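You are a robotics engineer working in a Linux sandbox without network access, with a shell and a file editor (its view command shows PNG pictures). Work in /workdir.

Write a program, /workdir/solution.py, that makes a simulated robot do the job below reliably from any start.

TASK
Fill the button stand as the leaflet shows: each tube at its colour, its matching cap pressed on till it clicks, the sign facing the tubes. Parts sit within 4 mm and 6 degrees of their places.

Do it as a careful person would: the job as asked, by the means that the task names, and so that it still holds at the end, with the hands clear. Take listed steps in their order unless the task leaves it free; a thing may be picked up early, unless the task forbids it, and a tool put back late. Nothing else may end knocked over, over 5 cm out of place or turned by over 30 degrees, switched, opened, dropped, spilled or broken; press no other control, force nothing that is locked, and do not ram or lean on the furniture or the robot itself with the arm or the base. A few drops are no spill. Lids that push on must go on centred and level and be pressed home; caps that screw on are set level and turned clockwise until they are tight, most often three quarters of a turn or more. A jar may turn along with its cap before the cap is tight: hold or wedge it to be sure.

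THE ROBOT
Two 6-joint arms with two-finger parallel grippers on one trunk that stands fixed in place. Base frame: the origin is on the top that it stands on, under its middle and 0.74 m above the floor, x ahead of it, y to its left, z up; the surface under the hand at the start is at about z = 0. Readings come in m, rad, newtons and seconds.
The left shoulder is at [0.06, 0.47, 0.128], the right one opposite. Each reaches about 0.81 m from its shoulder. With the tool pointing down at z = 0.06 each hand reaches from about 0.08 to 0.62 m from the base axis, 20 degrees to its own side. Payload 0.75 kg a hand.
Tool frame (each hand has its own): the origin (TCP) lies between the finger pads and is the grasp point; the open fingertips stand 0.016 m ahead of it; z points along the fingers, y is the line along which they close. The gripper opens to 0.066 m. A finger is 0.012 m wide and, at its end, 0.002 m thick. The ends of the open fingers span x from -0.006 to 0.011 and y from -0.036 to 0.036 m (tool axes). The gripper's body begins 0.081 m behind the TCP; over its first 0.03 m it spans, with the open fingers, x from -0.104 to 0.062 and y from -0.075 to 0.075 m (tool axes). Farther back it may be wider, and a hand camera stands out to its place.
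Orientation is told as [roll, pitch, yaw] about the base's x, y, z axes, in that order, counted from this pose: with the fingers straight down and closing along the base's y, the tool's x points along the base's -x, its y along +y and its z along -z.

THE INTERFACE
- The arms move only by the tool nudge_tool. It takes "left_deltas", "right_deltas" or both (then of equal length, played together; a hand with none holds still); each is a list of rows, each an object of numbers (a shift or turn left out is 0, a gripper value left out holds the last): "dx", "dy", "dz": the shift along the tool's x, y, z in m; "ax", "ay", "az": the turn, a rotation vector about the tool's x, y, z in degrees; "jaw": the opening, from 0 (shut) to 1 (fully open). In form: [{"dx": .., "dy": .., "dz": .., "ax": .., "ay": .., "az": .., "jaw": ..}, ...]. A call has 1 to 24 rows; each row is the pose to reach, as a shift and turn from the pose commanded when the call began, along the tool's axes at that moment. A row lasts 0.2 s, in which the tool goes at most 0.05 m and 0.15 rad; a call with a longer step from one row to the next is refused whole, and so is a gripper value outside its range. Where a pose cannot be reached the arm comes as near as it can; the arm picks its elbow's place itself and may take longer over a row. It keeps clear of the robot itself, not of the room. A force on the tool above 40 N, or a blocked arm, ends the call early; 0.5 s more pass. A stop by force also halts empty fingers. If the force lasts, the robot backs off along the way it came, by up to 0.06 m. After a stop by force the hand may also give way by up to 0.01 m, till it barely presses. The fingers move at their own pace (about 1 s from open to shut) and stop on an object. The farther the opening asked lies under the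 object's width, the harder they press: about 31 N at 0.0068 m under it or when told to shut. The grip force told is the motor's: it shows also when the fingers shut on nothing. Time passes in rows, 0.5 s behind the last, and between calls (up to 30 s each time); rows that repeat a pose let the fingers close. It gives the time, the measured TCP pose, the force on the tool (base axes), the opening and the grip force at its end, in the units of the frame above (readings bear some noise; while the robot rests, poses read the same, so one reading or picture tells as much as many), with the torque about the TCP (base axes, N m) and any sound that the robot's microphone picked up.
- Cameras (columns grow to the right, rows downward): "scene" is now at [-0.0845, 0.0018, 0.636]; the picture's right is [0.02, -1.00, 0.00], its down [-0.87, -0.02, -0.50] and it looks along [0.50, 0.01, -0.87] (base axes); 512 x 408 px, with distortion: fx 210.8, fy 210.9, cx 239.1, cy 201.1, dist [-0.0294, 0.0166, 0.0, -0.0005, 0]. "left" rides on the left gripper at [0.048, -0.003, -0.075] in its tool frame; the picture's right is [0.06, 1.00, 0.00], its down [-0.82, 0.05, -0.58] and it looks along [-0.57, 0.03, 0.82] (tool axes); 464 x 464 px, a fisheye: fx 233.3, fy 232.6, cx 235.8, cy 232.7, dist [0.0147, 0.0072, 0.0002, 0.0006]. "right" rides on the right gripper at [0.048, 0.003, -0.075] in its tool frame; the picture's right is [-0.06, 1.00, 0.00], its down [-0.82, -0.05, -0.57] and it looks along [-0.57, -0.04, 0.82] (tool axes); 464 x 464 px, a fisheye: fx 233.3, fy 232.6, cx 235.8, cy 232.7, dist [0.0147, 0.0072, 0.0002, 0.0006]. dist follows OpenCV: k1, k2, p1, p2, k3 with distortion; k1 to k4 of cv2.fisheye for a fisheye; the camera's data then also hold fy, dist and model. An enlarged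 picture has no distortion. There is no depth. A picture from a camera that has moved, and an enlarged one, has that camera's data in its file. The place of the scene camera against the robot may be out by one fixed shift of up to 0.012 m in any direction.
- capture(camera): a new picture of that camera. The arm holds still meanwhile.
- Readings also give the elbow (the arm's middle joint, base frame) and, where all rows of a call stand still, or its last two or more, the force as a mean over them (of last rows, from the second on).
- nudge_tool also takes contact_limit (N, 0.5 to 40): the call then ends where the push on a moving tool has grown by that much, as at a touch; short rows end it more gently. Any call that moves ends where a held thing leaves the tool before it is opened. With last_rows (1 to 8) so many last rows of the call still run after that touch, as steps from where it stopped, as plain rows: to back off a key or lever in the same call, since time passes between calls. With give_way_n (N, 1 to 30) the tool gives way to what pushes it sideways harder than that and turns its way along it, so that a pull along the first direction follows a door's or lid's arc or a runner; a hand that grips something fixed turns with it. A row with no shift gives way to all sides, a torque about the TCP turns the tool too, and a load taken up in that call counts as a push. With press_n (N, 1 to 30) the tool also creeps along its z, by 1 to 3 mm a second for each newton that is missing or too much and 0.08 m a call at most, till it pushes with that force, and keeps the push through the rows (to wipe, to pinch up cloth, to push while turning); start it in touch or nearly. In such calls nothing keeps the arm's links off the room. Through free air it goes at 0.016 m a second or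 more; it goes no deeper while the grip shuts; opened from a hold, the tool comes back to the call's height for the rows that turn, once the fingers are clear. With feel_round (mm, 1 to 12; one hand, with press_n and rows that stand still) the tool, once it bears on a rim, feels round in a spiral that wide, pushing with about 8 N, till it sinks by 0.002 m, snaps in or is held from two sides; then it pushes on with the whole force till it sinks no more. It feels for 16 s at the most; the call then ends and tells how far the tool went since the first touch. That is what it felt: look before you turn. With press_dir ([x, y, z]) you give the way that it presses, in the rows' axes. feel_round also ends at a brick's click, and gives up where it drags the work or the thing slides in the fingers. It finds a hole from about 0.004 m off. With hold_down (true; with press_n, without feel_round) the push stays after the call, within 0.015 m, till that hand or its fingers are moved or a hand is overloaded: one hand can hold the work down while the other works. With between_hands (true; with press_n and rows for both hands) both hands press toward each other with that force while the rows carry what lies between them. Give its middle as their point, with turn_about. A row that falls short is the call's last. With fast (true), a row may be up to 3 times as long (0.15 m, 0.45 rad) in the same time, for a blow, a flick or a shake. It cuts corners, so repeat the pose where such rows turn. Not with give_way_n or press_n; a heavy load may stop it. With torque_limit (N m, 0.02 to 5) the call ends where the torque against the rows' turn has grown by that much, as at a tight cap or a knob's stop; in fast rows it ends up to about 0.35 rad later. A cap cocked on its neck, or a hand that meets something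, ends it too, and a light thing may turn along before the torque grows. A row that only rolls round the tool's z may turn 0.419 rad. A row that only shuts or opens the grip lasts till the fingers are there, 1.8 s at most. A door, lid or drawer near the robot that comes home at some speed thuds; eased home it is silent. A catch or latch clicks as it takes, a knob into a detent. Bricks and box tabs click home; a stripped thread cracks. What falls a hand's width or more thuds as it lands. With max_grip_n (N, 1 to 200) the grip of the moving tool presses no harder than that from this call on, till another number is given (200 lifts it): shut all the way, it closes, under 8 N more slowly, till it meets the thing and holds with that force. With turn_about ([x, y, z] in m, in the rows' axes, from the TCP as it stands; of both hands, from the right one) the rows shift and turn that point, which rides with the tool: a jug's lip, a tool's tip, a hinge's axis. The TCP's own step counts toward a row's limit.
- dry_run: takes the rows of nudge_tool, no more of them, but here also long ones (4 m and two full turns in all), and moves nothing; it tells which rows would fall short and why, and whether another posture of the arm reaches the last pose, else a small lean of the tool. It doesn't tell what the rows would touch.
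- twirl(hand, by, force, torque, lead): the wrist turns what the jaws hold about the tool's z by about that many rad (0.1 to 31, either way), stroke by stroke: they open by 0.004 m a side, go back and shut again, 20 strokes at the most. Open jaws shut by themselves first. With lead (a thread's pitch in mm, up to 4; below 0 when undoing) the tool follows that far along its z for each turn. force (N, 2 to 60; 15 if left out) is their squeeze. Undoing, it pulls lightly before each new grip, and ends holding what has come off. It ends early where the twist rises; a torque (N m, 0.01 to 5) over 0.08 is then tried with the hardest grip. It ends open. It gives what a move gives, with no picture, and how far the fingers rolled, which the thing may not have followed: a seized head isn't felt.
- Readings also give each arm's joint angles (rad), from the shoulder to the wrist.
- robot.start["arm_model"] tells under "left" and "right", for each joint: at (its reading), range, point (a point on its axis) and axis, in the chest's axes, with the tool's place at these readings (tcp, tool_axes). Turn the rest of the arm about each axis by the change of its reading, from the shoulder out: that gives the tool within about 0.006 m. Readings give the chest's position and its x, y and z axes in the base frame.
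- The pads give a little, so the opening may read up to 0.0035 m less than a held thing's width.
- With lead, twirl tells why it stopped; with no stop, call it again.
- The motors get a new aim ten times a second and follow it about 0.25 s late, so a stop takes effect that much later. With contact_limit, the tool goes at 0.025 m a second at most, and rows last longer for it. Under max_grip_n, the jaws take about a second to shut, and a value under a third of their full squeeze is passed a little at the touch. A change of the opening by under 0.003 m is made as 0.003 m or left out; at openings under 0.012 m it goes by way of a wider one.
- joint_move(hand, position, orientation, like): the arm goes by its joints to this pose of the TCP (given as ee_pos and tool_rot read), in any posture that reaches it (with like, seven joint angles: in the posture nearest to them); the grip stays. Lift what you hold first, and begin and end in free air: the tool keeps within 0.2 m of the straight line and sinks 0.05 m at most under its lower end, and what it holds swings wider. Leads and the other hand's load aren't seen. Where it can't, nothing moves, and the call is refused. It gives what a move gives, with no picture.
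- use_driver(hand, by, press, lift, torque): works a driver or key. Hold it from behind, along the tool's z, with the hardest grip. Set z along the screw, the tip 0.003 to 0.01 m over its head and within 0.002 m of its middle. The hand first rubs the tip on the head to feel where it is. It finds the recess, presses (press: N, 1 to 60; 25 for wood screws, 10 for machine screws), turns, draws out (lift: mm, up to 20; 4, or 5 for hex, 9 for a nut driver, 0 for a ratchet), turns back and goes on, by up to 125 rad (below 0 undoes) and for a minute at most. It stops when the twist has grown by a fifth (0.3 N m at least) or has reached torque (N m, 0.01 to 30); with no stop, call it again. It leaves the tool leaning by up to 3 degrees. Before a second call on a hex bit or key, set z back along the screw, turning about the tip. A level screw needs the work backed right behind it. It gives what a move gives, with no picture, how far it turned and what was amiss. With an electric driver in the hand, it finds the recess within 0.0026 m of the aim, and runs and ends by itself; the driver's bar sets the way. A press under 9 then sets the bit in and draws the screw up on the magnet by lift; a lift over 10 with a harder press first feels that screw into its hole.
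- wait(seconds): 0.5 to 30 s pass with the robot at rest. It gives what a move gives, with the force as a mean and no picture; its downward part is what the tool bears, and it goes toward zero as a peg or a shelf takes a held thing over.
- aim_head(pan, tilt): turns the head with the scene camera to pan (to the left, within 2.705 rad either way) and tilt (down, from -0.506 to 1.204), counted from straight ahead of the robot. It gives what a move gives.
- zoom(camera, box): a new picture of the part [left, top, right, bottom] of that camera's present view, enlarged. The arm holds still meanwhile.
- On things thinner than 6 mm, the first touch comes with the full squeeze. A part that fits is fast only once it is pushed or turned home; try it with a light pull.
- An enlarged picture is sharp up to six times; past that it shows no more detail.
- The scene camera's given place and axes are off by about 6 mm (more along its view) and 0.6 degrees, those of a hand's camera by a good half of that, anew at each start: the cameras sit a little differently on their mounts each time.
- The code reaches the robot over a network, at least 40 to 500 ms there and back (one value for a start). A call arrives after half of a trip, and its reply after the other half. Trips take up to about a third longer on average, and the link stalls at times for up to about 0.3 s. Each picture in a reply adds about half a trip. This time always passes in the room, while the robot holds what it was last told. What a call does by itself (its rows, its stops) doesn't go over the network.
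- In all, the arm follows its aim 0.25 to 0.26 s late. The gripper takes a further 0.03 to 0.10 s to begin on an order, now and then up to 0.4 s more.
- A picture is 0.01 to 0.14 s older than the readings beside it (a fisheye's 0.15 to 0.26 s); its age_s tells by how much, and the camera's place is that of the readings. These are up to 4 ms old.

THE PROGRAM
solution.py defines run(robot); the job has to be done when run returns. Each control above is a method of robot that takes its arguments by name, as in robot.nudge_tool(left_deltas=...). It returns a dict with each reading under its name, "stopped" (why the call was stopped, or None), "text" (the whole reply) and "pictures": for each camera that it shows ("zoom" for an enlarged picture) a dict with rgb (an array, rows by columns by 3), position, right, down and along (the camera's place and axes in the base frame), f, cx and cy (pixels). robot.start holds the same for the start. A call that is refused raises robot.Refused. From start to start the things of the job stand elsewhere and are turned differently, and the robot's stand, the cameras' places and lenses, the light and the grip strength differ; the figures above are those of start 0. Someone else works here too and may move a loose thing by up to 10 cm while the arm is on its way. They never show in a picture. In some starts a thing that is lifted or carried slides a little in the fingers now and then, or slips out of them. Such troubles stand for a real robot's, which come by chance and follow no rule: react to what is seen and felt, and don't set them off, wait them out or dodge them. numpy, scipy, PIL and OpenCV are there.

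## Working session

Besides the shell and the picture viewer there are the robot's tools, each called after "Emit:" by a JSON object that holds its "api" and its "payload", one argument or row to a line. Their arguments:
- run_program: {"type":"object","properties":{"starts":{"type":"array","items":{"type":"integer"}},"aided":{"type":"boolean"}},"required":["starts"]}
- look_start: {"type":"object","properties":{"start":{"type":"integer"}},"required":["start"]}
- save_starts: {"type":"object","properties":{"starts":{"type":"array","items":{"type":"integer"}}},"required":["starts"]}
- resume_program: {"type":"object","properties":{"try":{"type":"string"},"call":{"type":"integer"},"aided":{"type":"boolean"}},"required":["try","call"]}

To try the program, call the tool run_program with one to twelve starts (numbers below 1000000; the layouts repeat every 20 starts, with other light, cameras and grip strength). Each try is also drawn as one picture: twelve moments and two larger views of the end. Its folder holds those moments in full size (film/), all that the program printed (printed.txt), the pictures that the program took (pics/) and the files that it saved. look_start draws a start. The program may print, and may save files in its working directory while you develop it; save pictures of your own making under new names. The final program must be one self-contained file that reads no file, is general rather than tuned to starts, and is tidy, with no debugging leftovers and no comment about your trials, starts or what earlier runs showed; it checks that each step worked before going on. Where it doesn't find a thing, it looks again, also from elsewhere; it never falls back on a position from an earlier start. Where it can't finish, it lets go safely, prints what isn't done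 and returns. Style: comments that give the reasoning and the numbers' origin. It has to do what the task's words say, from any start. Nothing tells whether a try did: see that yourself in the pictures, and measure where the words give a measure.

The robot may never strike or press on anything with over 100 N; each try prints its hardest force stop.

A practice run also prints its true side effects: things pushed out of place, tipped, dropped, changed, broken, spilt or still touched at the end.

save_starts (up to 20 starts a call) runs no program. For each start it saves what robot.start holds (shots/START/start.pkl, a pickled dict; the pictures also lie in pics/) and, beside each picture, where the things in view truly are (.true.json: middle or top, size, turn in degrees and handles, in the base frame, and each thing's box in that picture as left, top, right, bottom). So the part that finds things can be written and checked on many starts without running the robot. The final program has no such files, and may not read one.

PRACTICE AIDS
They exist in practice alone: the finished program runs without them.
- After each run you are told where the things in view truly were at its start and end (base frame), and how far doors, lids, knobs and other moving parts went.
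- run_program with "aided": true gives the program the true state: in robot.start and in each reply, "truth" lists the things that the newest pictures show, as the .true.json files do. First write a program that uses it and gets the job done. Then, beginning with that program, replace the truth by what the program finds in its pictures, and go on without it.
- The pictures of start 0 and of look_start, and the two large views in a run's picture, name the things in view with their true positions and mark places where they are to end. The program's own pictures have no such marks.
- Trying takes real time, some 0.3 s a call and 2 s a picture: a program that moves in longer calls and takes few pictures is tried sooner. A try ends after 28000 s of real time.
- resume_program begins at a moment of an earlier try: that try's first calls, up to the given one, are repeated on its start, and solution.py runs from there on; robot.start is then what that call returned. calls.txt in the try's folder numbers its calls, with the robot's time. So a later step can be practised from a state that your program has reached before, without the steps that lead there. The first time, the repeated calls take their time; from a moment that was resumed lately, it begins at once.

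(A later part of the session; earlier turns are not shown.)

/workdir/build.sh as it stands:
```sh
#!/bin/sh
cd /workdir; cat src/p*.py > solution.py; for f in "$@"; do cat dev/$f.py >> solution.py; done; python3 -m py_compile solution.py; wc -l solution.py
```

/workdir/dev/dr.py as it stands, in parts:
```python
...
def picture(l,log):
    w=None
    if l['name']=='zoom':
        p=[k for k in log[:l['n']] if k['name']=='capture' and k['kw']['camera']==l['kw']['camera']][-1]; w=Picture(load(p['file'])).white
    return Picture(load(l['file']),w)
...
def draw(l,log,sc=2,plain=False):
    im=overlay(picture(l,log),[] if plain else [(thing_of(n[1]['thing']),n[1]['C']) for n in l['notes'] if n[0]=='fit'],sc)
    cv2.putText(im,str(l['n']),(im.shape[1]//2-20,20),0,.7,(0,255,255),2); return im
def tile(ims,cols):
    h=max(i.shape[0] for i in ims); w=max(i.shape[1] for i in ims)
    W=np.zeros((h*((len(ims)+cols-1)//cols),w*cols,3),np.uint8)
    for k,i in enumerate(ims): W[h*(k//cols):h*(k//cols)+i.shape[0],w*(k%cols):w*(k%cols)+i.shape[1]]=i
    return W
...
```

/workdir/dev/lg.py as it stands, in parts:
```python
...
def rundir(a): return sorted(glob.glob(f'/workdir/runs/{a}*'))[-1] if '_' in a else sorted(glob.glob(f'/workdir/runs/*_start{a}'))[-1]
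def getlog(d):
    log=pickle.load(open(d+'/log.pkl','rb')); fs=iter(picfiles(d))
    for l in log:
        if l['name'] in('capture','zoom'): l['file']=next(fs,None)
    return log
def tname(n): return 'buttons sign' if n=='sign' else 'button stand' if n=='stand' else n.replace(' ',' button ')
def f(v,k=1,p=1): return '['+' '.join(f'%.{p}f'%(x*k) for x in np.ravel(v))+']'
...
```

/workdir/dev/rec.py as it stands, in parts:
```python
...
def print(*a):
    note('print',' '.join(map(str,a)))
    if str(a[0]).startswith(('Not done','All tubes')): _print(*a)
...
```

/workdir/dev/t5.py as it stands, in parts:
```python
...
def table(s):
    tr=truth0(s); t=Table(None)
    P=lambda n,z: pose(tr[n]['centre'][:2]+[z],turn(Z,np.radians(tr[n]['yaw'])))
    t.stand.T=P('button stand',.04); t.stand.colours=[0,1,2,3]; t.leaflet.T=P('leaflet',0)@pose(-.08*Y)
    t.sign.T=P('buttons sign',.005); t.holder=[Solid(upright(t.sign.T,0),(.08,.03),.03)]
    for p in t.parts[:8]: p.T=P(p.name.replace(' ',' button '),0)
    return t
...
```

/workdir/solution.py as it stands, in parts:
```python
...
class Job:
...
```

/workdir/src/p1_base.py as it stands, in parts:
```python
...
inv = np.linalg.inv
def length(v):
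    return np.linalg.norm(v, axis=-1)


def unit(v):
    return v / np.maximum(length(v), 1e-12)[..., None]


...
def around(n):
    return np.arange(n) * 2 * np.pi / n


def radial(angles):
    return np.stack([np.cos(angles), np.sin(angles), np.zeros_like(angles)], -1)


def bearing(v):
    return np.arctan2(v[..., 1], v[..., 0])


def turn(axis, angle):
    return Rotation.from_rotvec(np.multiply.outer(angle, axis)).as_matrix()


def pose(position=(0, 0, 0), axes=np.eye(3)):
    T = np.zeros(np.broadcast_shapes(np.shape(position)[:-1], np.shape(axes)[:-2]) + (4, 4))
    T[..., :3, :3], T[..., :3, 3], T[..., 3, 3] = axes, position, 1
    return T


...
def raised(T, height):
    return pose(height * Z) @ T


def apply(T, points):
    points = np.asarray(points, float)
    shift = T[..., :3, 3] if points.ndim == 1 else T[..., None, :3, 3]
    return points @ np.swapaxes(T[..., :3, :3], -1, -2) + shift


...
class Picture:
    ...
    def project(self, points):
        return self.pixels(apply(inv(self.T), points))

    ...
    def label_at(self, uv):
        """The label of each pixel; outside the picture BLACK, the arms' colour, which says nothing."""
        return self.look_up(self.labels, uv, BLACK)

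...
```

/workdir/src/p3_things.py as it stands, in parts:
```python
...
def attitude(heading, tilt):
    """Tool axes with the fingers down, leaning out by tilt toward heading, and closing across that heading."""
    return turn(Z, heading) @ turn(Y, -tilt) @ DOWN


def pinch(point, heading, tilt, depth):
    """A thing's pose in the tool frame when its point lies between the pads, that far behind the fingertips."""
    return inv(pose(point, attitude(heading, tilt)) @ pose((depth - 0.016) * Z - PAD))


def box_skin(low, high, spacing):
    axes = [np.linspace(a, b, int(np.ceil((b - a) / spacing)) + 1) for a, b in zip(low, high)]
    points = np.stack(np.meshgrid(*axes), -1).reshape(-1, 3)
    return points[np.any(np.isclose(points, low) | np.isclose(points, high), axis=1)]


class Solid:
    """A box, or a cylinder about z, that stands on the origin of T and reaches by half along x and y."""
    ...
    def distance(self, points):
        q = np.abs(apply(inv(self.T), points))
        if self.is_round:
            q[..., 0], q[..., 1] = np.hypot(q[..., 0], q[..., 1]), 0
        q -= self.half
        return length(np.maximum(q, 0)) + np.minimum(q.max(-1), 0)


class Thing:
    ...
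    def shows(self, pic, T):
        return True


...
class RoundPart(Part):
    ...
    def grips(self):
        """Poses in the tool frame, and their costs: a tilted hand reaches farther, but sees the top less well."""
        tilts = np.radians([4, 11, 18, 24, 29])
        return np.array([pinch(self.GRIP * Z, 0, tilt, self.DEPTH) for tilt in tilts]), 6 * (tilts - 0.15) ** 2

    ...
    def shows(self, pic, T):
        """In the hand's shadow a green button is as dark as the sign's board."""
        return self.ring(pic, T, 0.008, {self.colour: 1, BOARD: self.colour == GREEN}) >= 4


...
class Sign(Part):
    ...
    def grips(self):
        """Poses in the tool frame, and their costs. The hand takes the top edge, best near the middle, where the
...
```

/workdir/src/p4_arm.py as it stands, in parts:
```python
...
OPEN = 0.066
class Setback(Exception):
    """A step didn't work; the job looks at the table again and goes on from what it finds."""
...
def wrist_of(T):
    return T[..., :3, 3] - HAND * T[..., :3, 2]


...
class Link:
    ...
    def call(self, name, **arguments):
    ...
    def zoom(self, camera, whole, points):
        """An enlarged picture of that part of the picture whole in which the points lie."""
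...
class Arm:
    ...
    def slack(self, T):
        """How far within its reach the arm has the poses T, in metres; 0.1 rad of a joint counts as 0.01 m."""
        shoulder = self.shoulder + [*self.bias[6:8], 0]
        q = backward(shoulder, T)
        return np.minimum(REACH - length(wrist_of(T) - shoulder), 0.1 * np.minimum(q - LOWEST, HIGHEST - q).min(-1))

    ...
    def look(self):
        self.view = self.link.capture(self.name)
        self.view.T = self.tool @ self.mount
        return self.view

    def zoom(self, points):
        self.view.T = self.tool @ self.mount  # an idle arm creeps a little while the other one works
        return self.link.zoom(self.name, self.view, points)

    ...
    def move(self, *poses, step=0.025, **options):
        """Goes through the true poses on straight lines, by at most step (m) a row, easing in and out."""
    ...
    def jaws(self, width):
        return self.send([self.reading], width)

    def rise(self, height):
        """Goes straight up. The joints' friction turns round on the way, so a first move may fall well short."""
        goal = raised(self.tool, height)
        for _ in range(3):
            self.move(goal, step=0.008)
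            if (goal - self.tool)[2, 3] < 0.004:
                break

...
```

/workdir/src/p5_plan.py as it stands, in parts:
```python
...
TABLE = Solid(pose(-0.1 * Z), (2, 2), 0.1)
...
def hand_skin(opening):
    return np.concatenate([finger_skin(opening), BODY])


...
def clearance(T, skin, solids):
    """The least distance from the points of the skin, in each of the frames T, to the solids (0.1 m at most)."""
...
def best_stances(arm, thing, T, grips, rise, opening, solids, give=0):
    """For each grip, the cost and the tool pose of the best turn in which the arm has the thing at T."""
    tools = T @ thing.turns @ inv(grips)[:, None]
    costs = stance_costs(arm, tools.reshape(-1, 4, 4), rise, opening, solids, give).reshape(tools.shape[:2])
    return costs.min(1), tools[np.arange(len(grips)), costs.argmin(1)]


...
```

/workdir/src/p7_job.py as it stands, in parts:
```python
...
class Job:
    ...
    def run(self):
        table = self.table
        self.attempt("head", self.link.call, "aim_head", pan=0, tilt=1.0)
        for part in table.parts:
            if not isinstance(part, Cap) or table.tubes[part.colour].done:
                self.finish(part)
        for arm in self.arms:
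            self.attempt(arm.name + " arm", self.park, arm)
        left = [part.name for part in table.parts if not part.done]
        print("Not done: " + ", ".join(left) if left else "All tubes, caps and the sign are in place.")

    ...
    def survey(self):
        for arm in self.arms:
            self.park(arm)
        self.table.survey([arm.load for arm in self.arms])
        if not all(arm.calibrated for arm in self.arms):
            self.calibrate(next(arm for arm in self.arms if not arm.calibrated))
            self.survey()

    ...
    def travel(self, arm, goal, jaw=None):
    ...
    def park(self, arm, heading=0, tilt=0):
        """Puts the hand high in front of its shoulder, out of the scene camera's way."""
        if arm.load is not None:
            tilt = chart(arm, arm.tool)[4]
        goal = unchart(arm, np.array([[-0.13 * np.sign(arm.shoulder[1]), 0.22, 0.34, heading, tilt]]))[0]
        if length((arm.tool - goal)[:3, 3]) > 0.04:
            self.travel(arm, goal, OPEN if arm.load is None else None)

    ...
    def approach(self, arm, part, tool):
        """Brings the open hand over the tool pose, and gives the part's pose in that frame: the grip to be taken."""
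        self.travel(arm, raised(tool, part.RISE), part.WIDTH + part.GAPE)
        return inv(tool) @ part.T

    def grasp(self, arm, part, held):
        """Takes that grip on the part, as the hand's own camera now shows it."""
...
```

View /workdir/view/a.png

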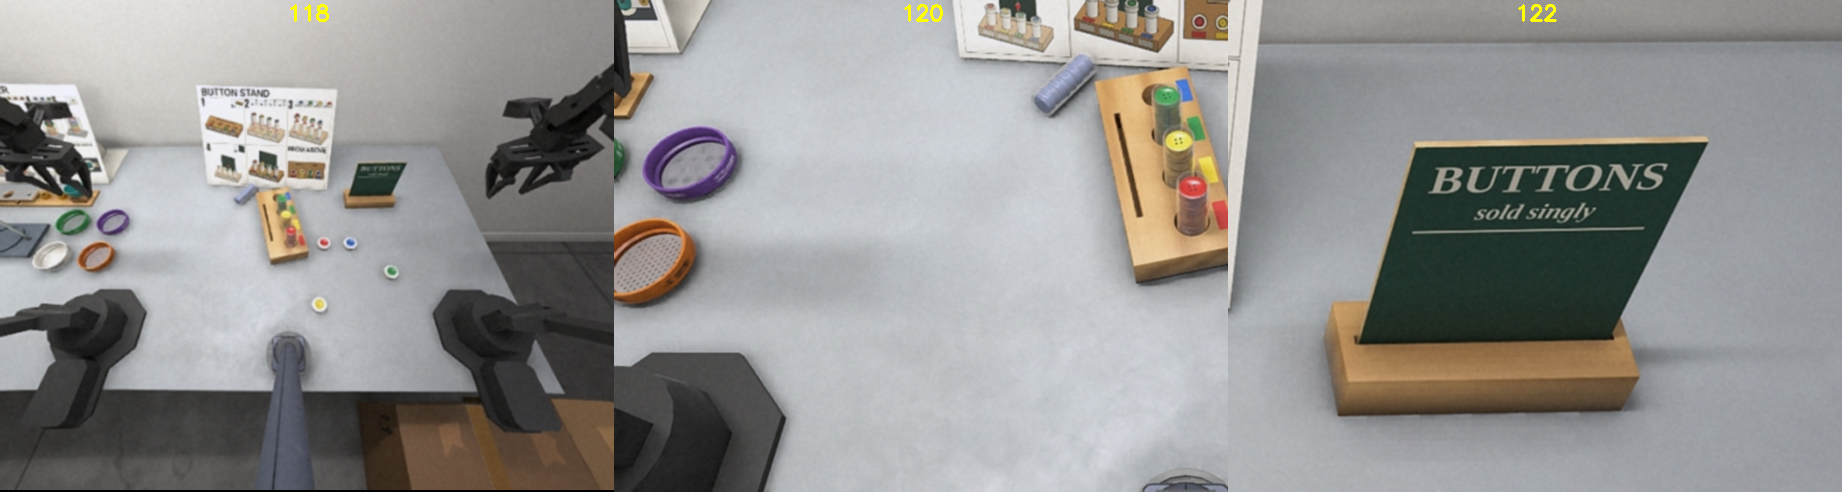

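```bash
cd /workdir/dev; cat > topple.py <<'E'


# ======== development fixture: lays parts down / turns them over, and takes pictures of them
def _tip(self,part,grip_tilt,end_tilt,rng,height):
    g0=part.grips
    part.grips=lambda:(np.array([pinch(part.GRIP*Z,0,np.radians(grip_tilt),part.DEPTH)]),np.zeros(1))
    arm=self.arms[isinstance(part,Cap)]
    try:
        c,tools=best_stances(arm,part,part.T,part.grips()[0],part.RISE,part.WIDTH+part.GAPE,self.table.solids(part)+[pose and Solid(pose(-0.11*Z),(2,2),0.1)])
        if not np.isfinite(c[0]): raise Setback('no stance')
    finally: del part.grips
    held=self.approach(arm,part,tools[0]); self.grasp(arm,part,held); arm.rise(0.08)
    solids=self.table.solids(part)
    P=np.array([[x,y*(1 if arm.name=='left' else -1),0] for x in np.arange(.2,.46,.02) for y in np.arange(-.05,.36,.02)])
    room=np.min([s.distance(P+.015*Z) for s in solids],0)
    for k in np.argsort(-np.minimum(room,.11)+rng.random(len(P))*.02):
        w=bearing(P[k]-arm.shoulder)+rng.uniform(-.5,.5)*(end_tilt<60)
        A=pose(P[k]+.17*Z,attitude(w,.2)); B=pose(P[k]+height*Z,attitude(w,np.radians(end_tilt)))
        if arm.slack(A)>.01 and length(wrist_of(B)-arm.shoulder)>.22 and clearance(B[None],hand_skin(.04),solids)[0]>.012: break
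    self.travel(arm,A); arm.move(raised(B,.17-height),B); arm.load=None; arm.jaws(OPEN); arm.move(raised(B,.17-height),A)
    self.park(arm)
def _truth(self,part):
    r=self.link.call('capture',camera='scene'); n=part.name.replace(' ',' button ')
    return next((t for t in r['truth'] if t['name']==n),None)
def _views(self,part,rng):
    t=_truth(self,part); print('fell',part.name,t and (t['centre'],t['yaw'],t['tilt']))
    if t is None: return
    p=np.array(t['centre']); part.T=pose(p*[1,1,0]); part.done=True
    self.link.zoom('scene',self.table.whole,box_skin(p-.07,p+.07,1))
    arm=self.arms[p[1]<0]
    for h,tilt in ((.14,.15),(.07,.6),(.07,-.5)):
        for _ in range(30):
            A=pose(p+h*Z,attitude(bearing(p-arm.shoulder)+rng.uniform(-2,2),tilt))
            if arm.slack(A)>.01 and clearance(A[None],hand_skin(OPEN),self.table.solids(part)+[TABLE])[0]>.02:
                try: self.travel(arm,A,.054); arm.look(); break
                except Setback: pass
    self.park(arm)
def _topple(self):
    rng=np.random.default_rng(int(abs(self.link.state['left_ee_pos'][0])*1e5))
    self.link.call("aim_head",pan=0,tilt=1.0); self.survey(); T=self.table
    for part,a,b,h in [(T.tubes[c],5,50,.075) for c in range(4)]+[(T.caps[c],*x) for c,x in zip(rng.permutation(4),((-35,92,.075),(-35,92,.075),(-35,52,.04),(-35,52,.04)))]:
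        try:
            self.survey(); _tip(self,part,a,b,rng,h); _views(self,part,rng)
        except Setback as why: print(part.name,why)
    self.survey()
Job.run=_topple
E
cd ..; ./build.sh topple rec
```

```text
1715 solution.py
```

Emit:
{"api": "run_program", "payload": {
  "starts": [4,8],
  "aided": true
}}

```text
start 4: the program crashed; ended at 83 s after 55 calls; force stops 0; side effects: none; picture: runs/014_start4/film.png
truly, at the start (base frame, m): button stand middle [0.4, -0.065, 0.02], turned 15.0 degrees; red button tube middle [0.286, 0.284, 0.045], turned 56.0 degrees; yellow button tube middle [0.358, 0.252, 0.045], turned -144.0 degrees; green button tube middle [0.173, 0.13, 0.045], turned -43.0 degrees; blue button tube middle [0.306, 0.17, 0.045], turned 95.0 degrees; buttons sign middle [0.452, -0.361, 0.085], turned -65.0 degrees; red button cap middle [0.349, -0.214, 0.01], turned 104.0 degrees; yellow button cap middle [0.143, -0.113, 0.01], turned 96.0 degrees; green button cap middle [0.317, -0.287, 0.01], turned 28.0 degrees; blue button cap middle [0.25, -0.279, 0.01], turned 119.0 degrees; sign holder middle [0.452, -0.361, 0.015], turned -65.0 degrees; leaflet middle [0.658, 0.043, 0.133], turned -91.0 degrees; purple sieve middle [0.385, 0.458, 0.012], turned 35.0 degrees; orange sieve middle [0.26, 0.458, 0.012], turned -65.0 degrees
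truly, at the end (base frame, m): button stand middle [0.4, -0.065, 0.02], turned 15.0 degrees; red button tube middle [0.451, 0.359, 0.016], turned 63.0 degrees; yellow button tube middle [0.358, 0.252, 0.045], turned -144.0 degrees; green button tube middle [0.173, 0.13, 0.045], turned -43.0 degrees; blue button tube middle [0.306, 0.17, 0.045], turned 95.0 degrees; buttons sign middle [0.452, -0.361, 0.085], turned -65.0 degrees; red button cap middle [0.349, -0.214, 0.01], turned 104.0 degrees; yellow button cap middle [0.143, -0.113, 0.01], turned 96.0 degrees; green button cap middle [0.317, -0.287, 0.01], turned 28.0 degrees; blue button cap middle [0.25, -0.279, 0.01], turned 119.0 degrees; orange sieve middle [0.26, 0.458, 0.012], turned -65.0 degrees; purple sieve middle [0.385, 0.458, 0.012], turned 35.0 degrees; catch pan middle [0.26, 0.588, 0.012], turned -90.0 degrees; green sieve middle [0.385, 0.588, 0.012], turned -15.0 degrees; sign holder middle [0.452, -0.361, 0.015], turned -65.0 degrees; bead funnel middle [0.495, 0.61, 0.035], turned -90.0 degrees
Traceback (most recent call last):
  File "solution.py", line 1714, in run
    try: _run0(robot)
         ~~~~~^^^^^^^
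  File "solution.py", line 1626, in run
    Job(robot).run()
    ~~~~~~~~~~~~~~^^
  File "solution.py", line 1669, in _topple
    self.survey(); _tip(self,part,a,b,rng,h); _views(self,part,rng)
                                              ~~~~~~^^^^^^^^^^^^^^^
  File "solution.py", line 1656, in _views
    arm=self.arms[p[1]<0]
        ~~~~~~~~~^^^^^^^^
TypeError: list indices must be integers or slices, not numpy.bool

start 8: the program crashed; ended at 100 s after 56 calls; force stops 0; side effects: none; picture: runs/014_start8/film.png
truly, at the start (base frame, m): button stand middle [0.274, -0.001, 0.02], turned -15.0 degrees; red button tube middle [0.331, 0.146, 0.045], turned 171.0 degrees; yellow button tube middle [0.368, 0.301, 0.045], turned 10.0 degrees; green button tube middle [0.234, 0.181, 0.045], turned -18.0 degrees; blue button tube middle [0.379, 0.211, 0.045], turned -37.0 degrees; buttons sign middle [0.516, -0.256, 0.085], turned -60.0 degrees; red button cap middle [0.316, -0.172, 0.01], turned -39.0 degrees; yellow button cap middle [0.168, -0.162, 0.01], turned 120.0 degrees; green button cap middle [0.355, -0.284, 0.01], turned 38.0 degrees; blue button cap middle [0.196, -0.336, 0.01], turned 12.0 degrees; leaflet middle [0.563, 0.15, 0.133], turned -88.0 degrees; sign holder middle [0.516, -0.256, 0.015], turned -60.0 degrees
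truly, at the end (base frame, m): button stand middle [0.274, -0.001, 0.02], turned -15.0 degrees; red button tube middle [0.386, 0.083, 0.016], turned -107.0 degrees; yellow button tube middle [0.368, 0.301, 0.045], turned 10.0 degrees; green button tube middle [0.234, 0.181, 0.045], turned -18.0 degrees; blue button tube middle [0.379, 0.211, 0.045], turned -37.0 degrees; buttons sign middle [0.516, -0.256, 0.085], turned -60.0 degrees; red button cap middle [0.316, -0.172, 0.01], turned -39.0 degrees; yellow button cap middle [0.168, -0.162, 0.01], turned 120.0 degrees; green button cap middle [0.355, -0.284, 0.01], turned 38.0 degrees; blue button cap middle [0.196, -0.336, 0.01], turned 12.0 degrees; orange sieve middle [0.26, 0.558, 0.012], turned -65.0 degrees; purple sieve middle [0.385, 0.558, 0.012], turned 35.0 degrees; catch pan middle [0.26, 0.688, 0.012], turned -90.0 degrees; green sieve middle [0.385, 0.688, 0.012], turned -15.0 degrees; sign holder middle [0.516, -0.256, 0.015], turned -60.0 degrees; bead funnel middle [0.495, 0.71, 0.035], turned -90.0 degrees
Traceback (most recent call last):
  File "solution.py", line 1714, in run
    try: _run0(robot)
         ~~~~~^^^^^^^
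  File "solution.py", line 1626, in run
    Job(robot).run()
    ~~~~~~~~~~~~~~^^
  File "solution.py", line 1669, in _topple
    self.survey(); _tip(self,part,a,b,rng,h); _views(self,part,rng)
                                              ~~~~~~^^^^^^^^^^^^^^^
  File "solution.py", line 1656, in _views
    arm=self.arms[p[1]<0]
        ~~~~~~~~~^^^^^^^^
TypeError: list indices must be integers or slices, not numpy.bool
```

```bash
cd /workdir; sed -i 's/arm=self.arms\[p\[1\]<0\]/arm=self.arms[int(p[1]<0)]/; s/part.T=pose(p\*\[1,1,0\]); part.done=True/part.T=pose(p*[1,1,0]); part.done=True; part.RADIUS,part.HEIGHT=(.047 if isinstance(part,Tube) else .022),.04/' dev/topple.py; ./build.sh topple rec
```

```text
1715 solution.py
```

Emit:
{"api": "run_program", "payload": {
  "starts": [4,8,12],
  "aided": true
}}

```text
start 4: the program ran to its end; ended at 484 s after 278 calls; force stops 0; side effects: none; picture: runs/015_start4/film.png
truly, at the start (base frame, m): button stand middle [0.4, -0.065, 0.02], turned 15.0 degrees; red button tube middle [0.286, 0.284, 0.045], turned 56.0 degrees; yellow button tube middle [0.358, 0.252, 0.045], turned -144.0 degrees; green button tube middle [0.173, 0.13, 0.045], turned -43.0 degrees; blue button tube middle [0.306, 0.17, 0.045], turned 95.0 degrees; buttons sign middle [0.452, -0.361, 0.085], turned -65.0 degrees; red button cap middle [0.349, -0.214, 0.01], turned 104.0 degrees; yellow button cap middle [0.143, -0.113, 0.01], turned 96.0 degrees; green button cap middle [0.317, -0.287, 0.01], turned 28.0 degrees; blue button cap middle [0.25, -0.279, 0.01], turned 119.0 degrees; sign holder middle [0.452, -0.361, 0.015], turned -65.0 degrees; leaflet middle [0.658, 0.043, 0.133], turned -91.0 degrees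; purple sieve middle [0.385, 0.458, 0.012], turned 35.0 degrees; orange sieve middle [0.26, 0.458, 0.012], turned -65.0 degrees
truly, at the end (base frame, m): button stand middle [0.4, -0.065, 0.02], turned 15.0 degrees; red button tube middle [0.449, 0.358, 0.016], turned 63.0 degrees; yellow button tube middle [0.449, 0.195, 0.016], turned -130.0 degrees; green button tube middle [0.209, 0.049, 0.016], turned 40.0 degrees; blue button tube middle [0.299, 0.175, 0.016], turned 58.0 degrees; buttons sign middle [0.452, -0.361, 0.085], turned -65.0 degrees; red button cap middle [0.32, -0.095, 0.047], turned 151.0 degrees; yellow button cap middle [0.224, -0.037, 0.01], turned -29.0 degrees; green button cap middle [0.212, -0.175, 0.01], turned 153.0 degrees; blue button cap middle [0.345, -0.222, 0.01], turned -164.0 degrees; orange sieve middle [0.26, 0.458, 0.012], turned -65.0 degrees; purple sieve middle [0.385, 0.458, 0.012], turned 35.0 degrees; catch pan middle [0.26, 0.588, 0.012], turned -90.0 degrees; sign holder middle [0.452, -0.361, 0.015], turned -65.0 degrees; green sieve middle [0.385, 0.588, 0.012], turned -15.0 degrees; bead funnel middle [0.495, 0.61, 0.035], turned -90.0 degrees

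start 8: the program ran to its end; ended at 537 s after 279 calls; force stops 0; side effects: none; picture: runs/015_start8/film.png
truly, at the start (base frame, m): button stand middle [0.274, -0.001, 0.02], turned -15.0 degrees; red button tube middle [0.331, 0.146, 0.045], turned 171.0 degrees; yellow button tube middle [0.368, 0.301, 0.045], turned 10.0 degrees; green button tube middle [0.234, 0.181, 0.045], turned -18.0 degrees; blue button tube middle [0.379, 0.211, 0.045], turned -37.0 degrees; buttons sign middle [0.516, -0.256, 0.085], turned -60.0 degrees; red button cap middle [0.316, -0.172, 0.01], turned -39.0 degrees; yellow button cap middle [0.168, -0.162, 0.01], turned 120.0 degrees; green button cap middle [0.355, -0.284, 0.01], turned 38.0 degrees; blue button cap middle [0.196, -0.336, 0.01], turned 12.0 degrees; leaflet middle [0.563, 0.15, 0.133], turned -88.0 degrees; sign holder middle [0.516, -0.256, 0.015], turned -60.0 degrees
truly, at the end (base frame, m): button stand middle [0.274, -0.001, 0.02], turned -15.0 degrees; red button tube middle [0.372, 0.106, 0.016], turned -115.0 degrees; yellow button tube middle [0.405, 0.315, 0.016], turned 51.0 degrees; green button tube middle [0.243, 0.172, 0.016], turned -1.0 degrees; blue button tube middle [0.369, 0.173, 0.016], turned 35.0 degrees; buttons sign middle [0.516, -0.256, 0.085], turned -60.0 degrees; red button cap middle [0.348, -0.199, 0.019], turned -52.0 degrees; yellow button cap middle [0.23, -0.04, 0.05], turned 23.0 degrees; green button cap middle [0.401, -0.328, 0.01], turned 97.0 degrees; blue button cap middle [0.257, -0.21, 0.01], turned -97.0 degrees; orange sieve middle [0.26, 0.558, 0.012], turned -65.0 degrees; purple sieve middle [0.385, 0.558, 0.012], turned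 35.0 degrees; catch pan middle [0.26, 0.688, 0.012], turned -90.0 degrees; green sieve middle [0.385, 0.688, 0.012], turned -15.0 degrees; sign holder middle [0.516, -0.256, 0.015], turned -60.0 degrees; bead funnel middle [0.495, 0.71, 0.035], turned -90.0 degrees

start 12: the program ran to its end; ended at 477 s after 277 calls; force stops 0; side effects: none; picture: runs/015_start12/film.png
truly, at the start (base frame, m): button stand middle [0.417, -0.079, 0.02], turned -80.0 degrees; red button tube middle [0.25, 0.268, 0.045], turned -164.0 degrees; yellow button tube middle [0.315, 0.251, 0.045], turned 75.0 degrees; green button tube middle [0.237, 0.051, 0.045], turned 110.0 degrees; blue button tube middle [0.22, 0.185, 0.045], turned 124.0 degrees; buttons sign middle [0.443, -0.347, 0.085], turned -88.0 degrees; red button cap middle [0.349, -0.293, 0.01], turned -135.0 degrees; yellow button cap middle [0.213, -0.208, 0.01], turned 41.0 degrees; green button cap middle [0.314, -0.37, 0.01], turned 32.0 degrees; blue button cap middle [0.167, -0.356, 0.01], turned -75.0 degrees; sign holder middle [0.443, -0.347, 0.015], turned -88.0 degrees; leaflet middle [0.655, -0.023, 0.133], turned -87.0 degrees
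truly, at the end (base frame, m): button stand middle [0.417, -0.079, 0.02], turned -80.0 degrees; red button tube middle [0.412, 0.332, 0.016], turned -136.0 degrees; yellow button tube middle [0.364, 0.259, 0.016], turned 19.0 degrees; green button tube middle [0.218, -0.027, 0.016], turned -4.0 degrees; blue button tube middle [0.198, 0.155, 0.016], turned -138.0 degrees; buttons sign middle [0.443, -0.347, 0.085], turned -88.0 degrees; red button cap middle [0.256, -0.181, 0.01], turned 105.0 degrees; yellow button cap middle [0.147, -0.326, 0.01], turned -38.0 degrees; green button cap middle [0.325, -0.245, 0.01], turned -56.0 degrees; blue button cap middle [0.168, -0.359, 0.01], turned -73.0 degrees; orange sieve middle [0.26, 0.458, 0.012], turned -65.0 degrees; purple sieve middle [0.385, 0.458, 0.012], turned 35.0 degrees; catch pan middle [0.26, 0.588, 0.012], turned -90.0 degrees; sign holder middle [0.443, -0.347, 0.015], turned -88.0 degrees; green sieve middle [0.385, 0.588, 0.012], turned -15.0 degrees; bead funnel middle [0.495, 0.61, 0.035], turned -90.0 degrees
```

```bash
cd /workdir/dev; python3 sm.py 015 | cut -c1-150 | grep -v snaps; cat > v9.py <<'E'
import sys; args=sys.argv[1:]; sys.argv=['x']
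from dr import *
ims=[]
for run in args[1:]:
    log=getlog(rundir(run))
    Z_=[l for l in log if l['name']=='zoom' and l['where']=='']
    for l in Z_:
        nm=[n[1] for n in log[l['n']-2]['notes'] if n[0]=='print'][0]
        if args[0] not in nm: continue
        ims.append(cv2.resize(draw(l,log,1,True),(300,240)))
        k=l['n']; H=[]
        while log[k]['where'] in('travel','') and log[k]['kw'].get('camera')!='scene':
            if log[k]['name']=='capture': H.append(cv2.resize(draw(log[k],log,1,True)[:372],(300,240)))
            k+=1
        ims+=(H+[np.zeros((240,300,3),np.uint8)]*3)[:2]
cv2.imwrite('/workdir/view/a.png',tile(ims,6))
E
python3 v9.py tube 015_start4 015_start8 015_start12
```

```text
     56:fell red tube ([0.449, 0.358, 0.016], 63.0, 90)
     86:fell yellow tube ([0.449, 0.195, 0.016], -130.0, 90)
     114:fell green tube ([0.209, 0.049, 0.016], 40.0, 90)
     145:fell blue tube ([0.299, 0.175, 0.016], 58.0, 90)
     170!thud@jaws
     173:fell red cap ([0.32, -0.095, 0.047], 151.0, 165)
     200!thud@jaws
     203:fell yellow cap ([0.224, -0.037, 0.01], -29.0, 0)
     232:fell blue cap ([0.345, -0.222, 0.01], -164.0, 180)
     264:fell green cap ([0.212, -0.175, 0.01], 153.0, 180)
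     54:fell red tube ([0.372, 0.106, 0.016], -115.0, 90)
     87:fell yellow tube ([0.405, 0.315, 0.016], 51.0, 90)
     116:fell green tube ([0.243, 0.172, 0.016], -1.0, 90)
     147:fell blue tube ([0.369, 0.173, 0.016], 35.0, 90)
     174!thud@jaws
     177:fell yellow cap ([0.23, -0.04, 0.05], 23.0, 0)
     207:fell green cap ([0.401, -0.328, 0.01], 97.0, 0)
     236:fell red cap ([0.348, -0.199, 0.019], -52.0, 90)
     265:fell blue cap ([0.257, -0.21, 0.01], -97.0, 180)
     56:fell red tube ([0.412, 0.332, 0.016], -136.0, 90)
     86:fell yellow tube ([0.392, 0.178, 0.016], 20.0, 90)
     117:fell green tube ([0.218, -0.027, 0.016], -4.0, 90)
     147:fell blue tube ([0.198, 0.155, 0.016], -138.0, 90)
     173!thud@jaws
     176:fell yellow cap ([0.147, -0.326, 0.01], -38.0, 0)
     213:blue cap it isn't between the fingers
     235:fell red cap ([0.256, -0.181, 0.01], 105.0, 180)
     264:fell green cap ([0.325, -0.245, 0.01], -56.0, 180)
```

View /workdir/view/a.png

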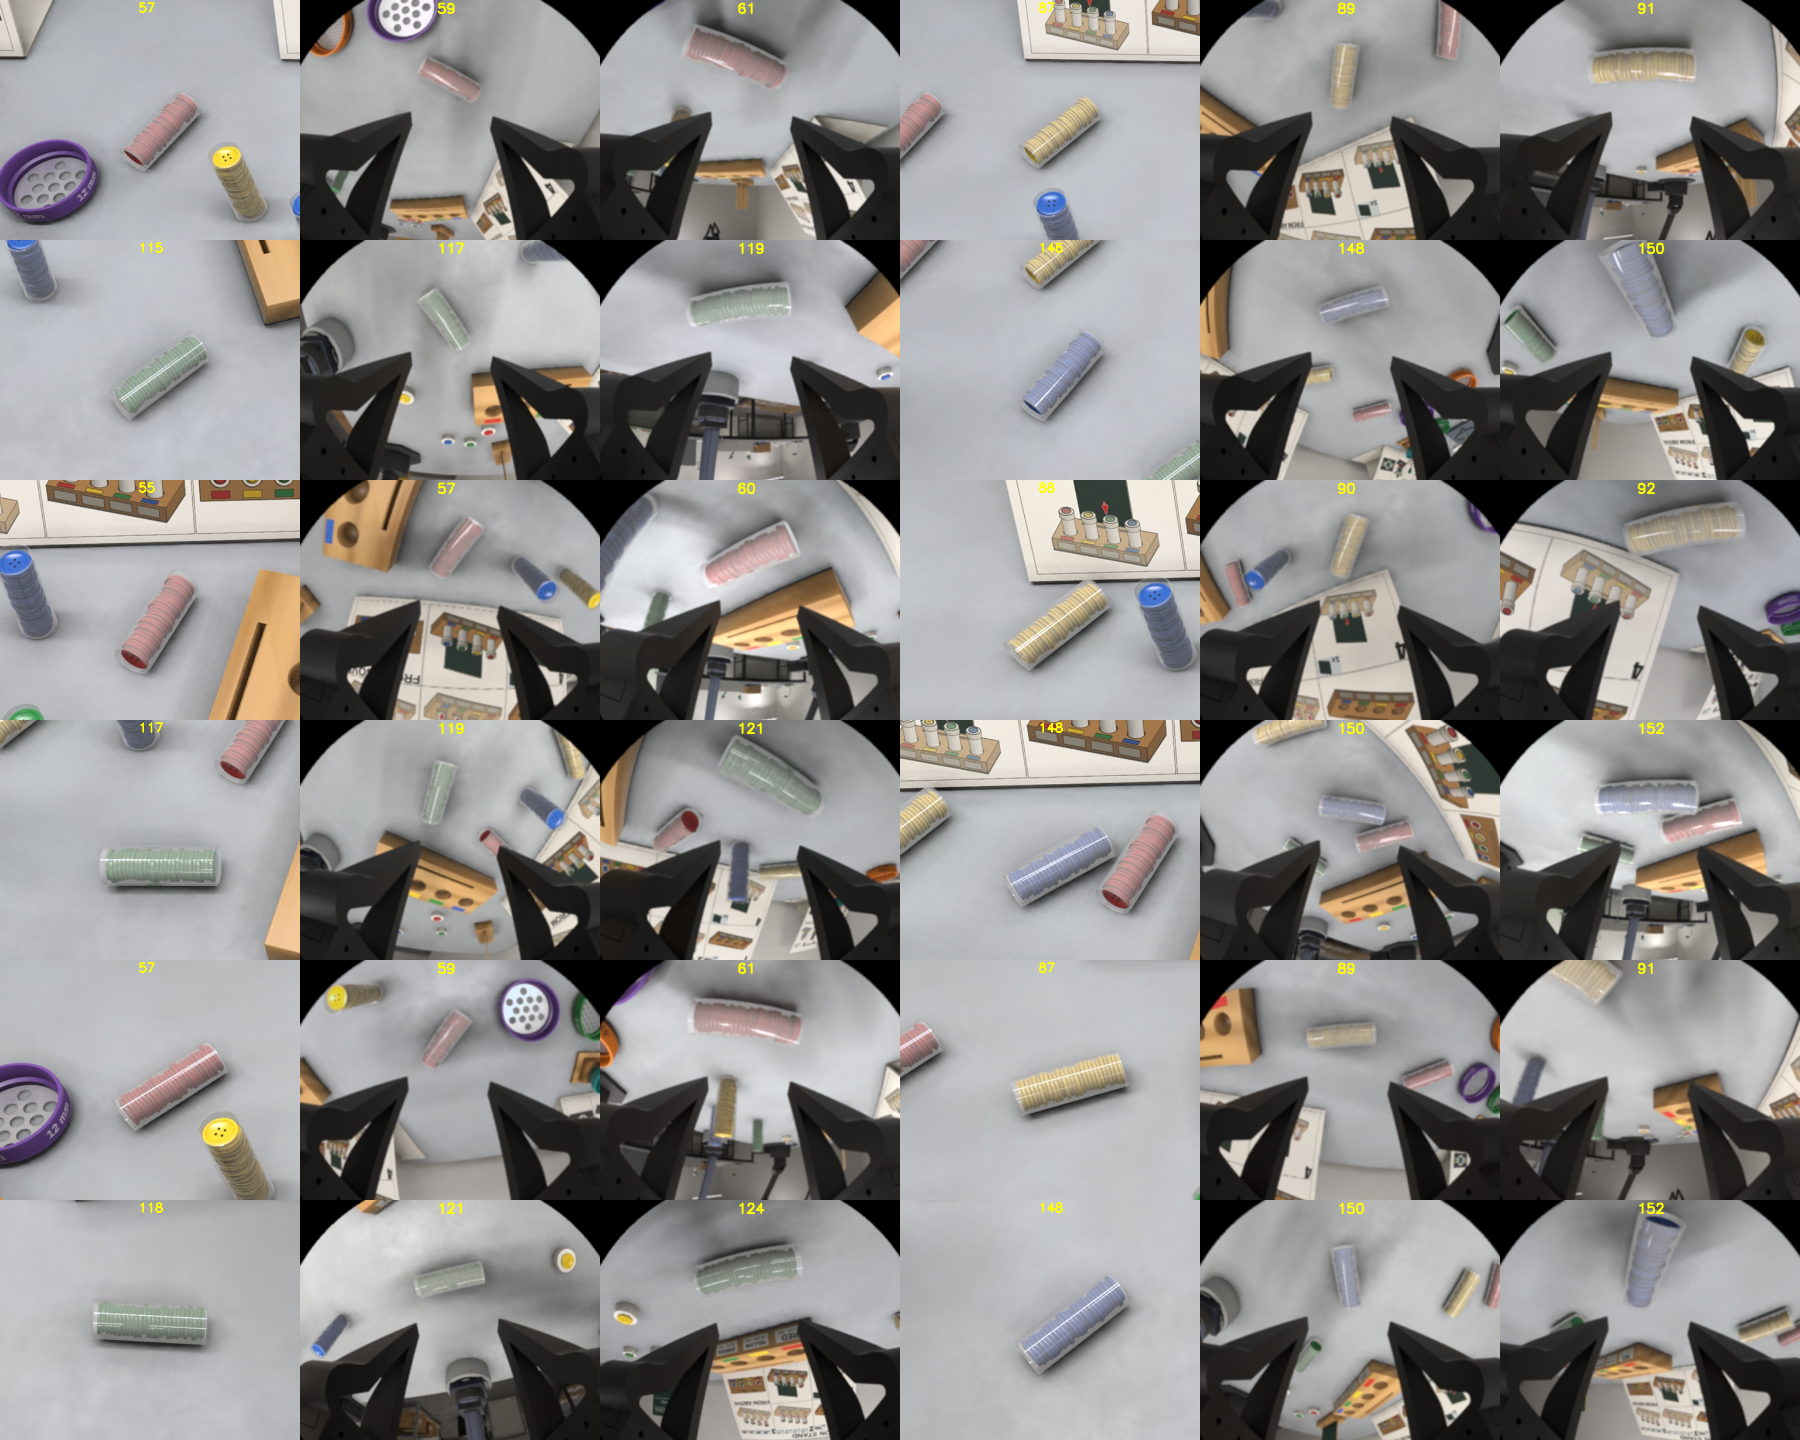

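```bash
cd /workdir/dev; python3 v9.py cap 015_start4 015_start8 015_start12
```

```text
(no output)
```

View /workdir/view/a.png

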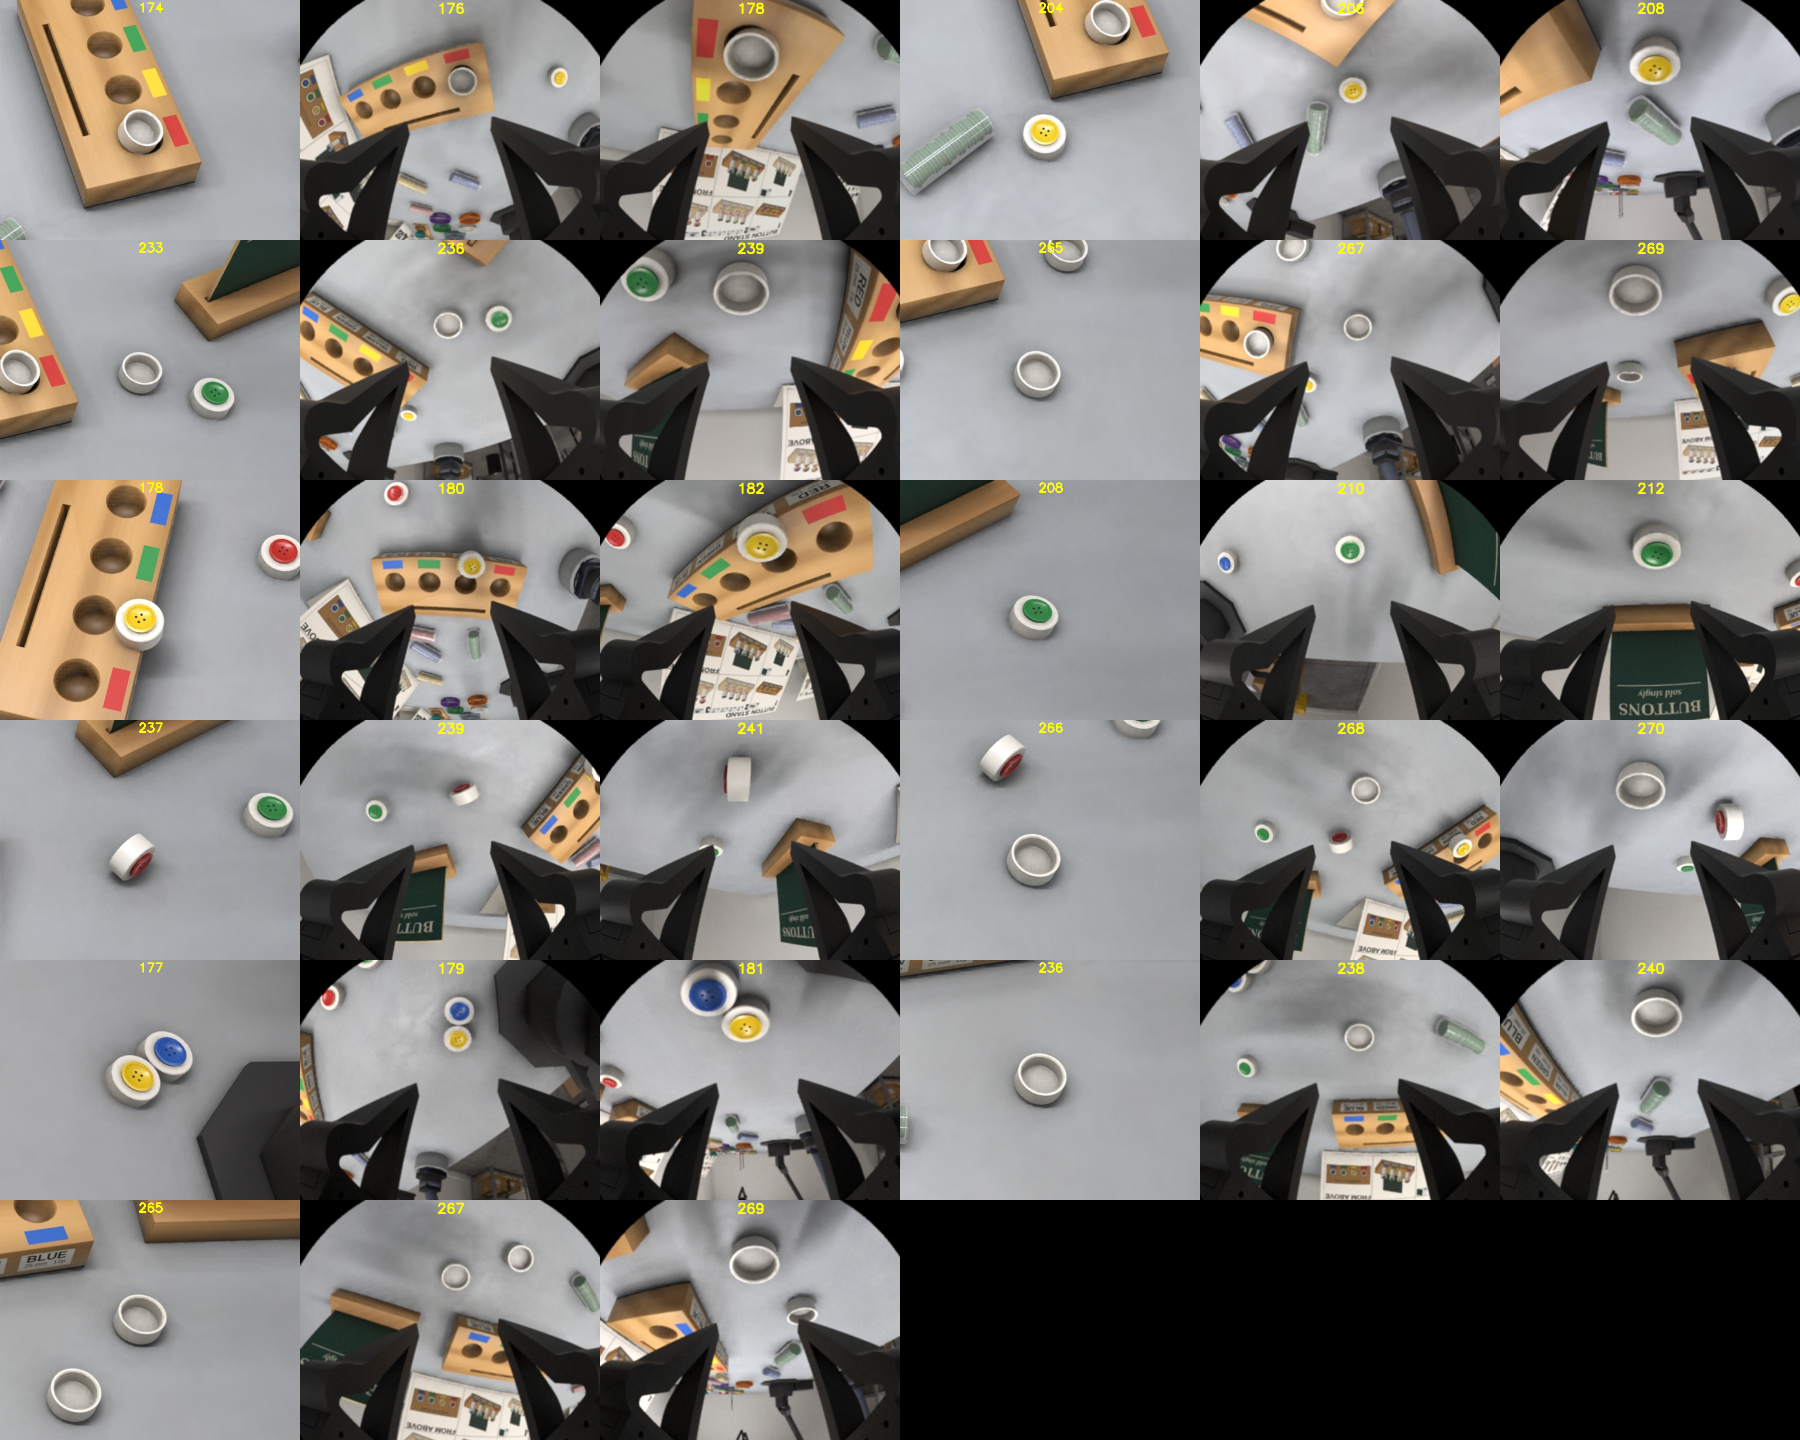

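```bash
cd /workdir/dev; cat > fallen.py <<'E'
# labelled pictures of fallen parts from the topple fixture
from dr import *
def cases(run):
    log=getlog(rundir(run)); out=[]; fell={}; tr={}
    for l in log:
        tr.update({t['name']:t for t in l['truth'] or []})
        for n in l['notes']:
            if n[0]=='print' and n[1].startswith('fell'): fell[' '.join(n[1].split()[1:3])]=1
        if 'file' not in l or l['stand'] is None: continue
        t=tr['button stand']; S=pose(t['centre'][:2]+[.04],turn(Z,np.radians(t['yaw']))); M=l['stand']@inv(S)
        P={}
        for nm in fell:
            t=tr[tname(nm)]; c=np.array(t['centre']); H=.09 if 'tube' in nm else .0194
            if t['tilt']==90:
                a=radial(np.radians(t['yaw']+90.)); sh=np.array([.06,.47 if 'tube' in nm else -.47,0])
                if a@(sh-c)<0: a=-a
                R=turn(Z,bearing(a))@turn(Y,np.pi/2)
            else: R=turn(Y,np.radians(t['tilt']>90 and 180.))
            P[nm]=M@pose(c,R)@pose(-H/2*Z)
        out.append((l,P))
    return log,out
def posed(l,log):
    pic=picture(l,log)
    if l['kw']['camera']!='scene':
        a=l['arms'][l['kw']['camera']]; pic.T=a['tool']@a['mount']
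    else:
        pic.T=[n[1]['cam'] for k in log if k['name']=='zoom' and k['kw']['camera']=='scene' for n in k['notes'] if n[0]=='fit'][-1]
    return pic
E
python3 - <<'E'
import sys; sys.argv=['x']
from fallen import *
R={}
for run in ('015_start4','015_start8','015_start12'):
    log,C=cases(run)
    for l,P in C:
        if l['name']=='capture' and l['kw']['camera']=='scene' or not P: continue
        pic=posed(l,log); hsv=cv2.cvtColor(pic.rgb,cv2.COLOR_RGB2HSV)
        for nm,T in P.items():
            if 'tube' not in nm: continue
            eye=apply(inv(T),pic.T[:3,3])
            if l['kw']['camera']!='scene' and length(eye)>.27: continue
            def get(p):
                uv=pic.project(apply(T,p))
                if not pic.shows(uv,10).all() or (pic.label_at(uv)==BLACK).mean()>.5: return
                v=hsv[uv[:,1].round().astype(int),uv[:,0].round().astype(int)].copy(); v[:,0]=(v[:,0]+60)%360-60; return np.median(v,0)
            b=get(np.linspace(.02,.07,8)[:,None]*Z)
            if b is not None: R.setdefault((nm,'body'),[]).append(b)
            for k,z,s in(('mouth',.0855,1),('foot',.002,-1)):
                if s*unit(eye-z*Z)[2]>.35:
                    b=get(z*Z+.005*radial(around(8)))
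                    if b is not None: R.setdefault((nm,k),[]).append(b)
for k in sorted(R): A=np.array(R[k]); print(k,len(A),*[f(np.percentile(A[:,i],[5,50,95]),1,2 if i else 0) for i in range(3)])
E
```

```text
('blue tube', 'body') 27 [228 230 235] [0.09 0.16 0.18] [0.97 1.02 1.13]
('blue tube', 'mouth') 1 [233 233 233] [0.09 0.09 0.09] [0.70 0.70 0.70]
('green tube', 'body') 49 [93 115 126] [0.06 0.10 0.12] [0.84 0.95 1.07]
('green tube', 'foot') 12 [66 111 128] [0.08 0.12 0.23] [0.36 0.52 0.60]
('red tube', 'body') 60 [0 2 5] [0.16 0.22 0.23] [0.94 1.07 1.12]
('red tube', 'mouth') 21 [0 1 1] [0.53 0.55 0.56] [0.55 0.63 0.64]
('yellow tube', 'body') 40 [39 41 42] [0.20 0.28 0.31] [1.04 1.14 1.21]
('yellow tube', 'mouth') 1 [47 47 47] [0.72 0.72 0.72] [0.66 0.66 0.66]
```

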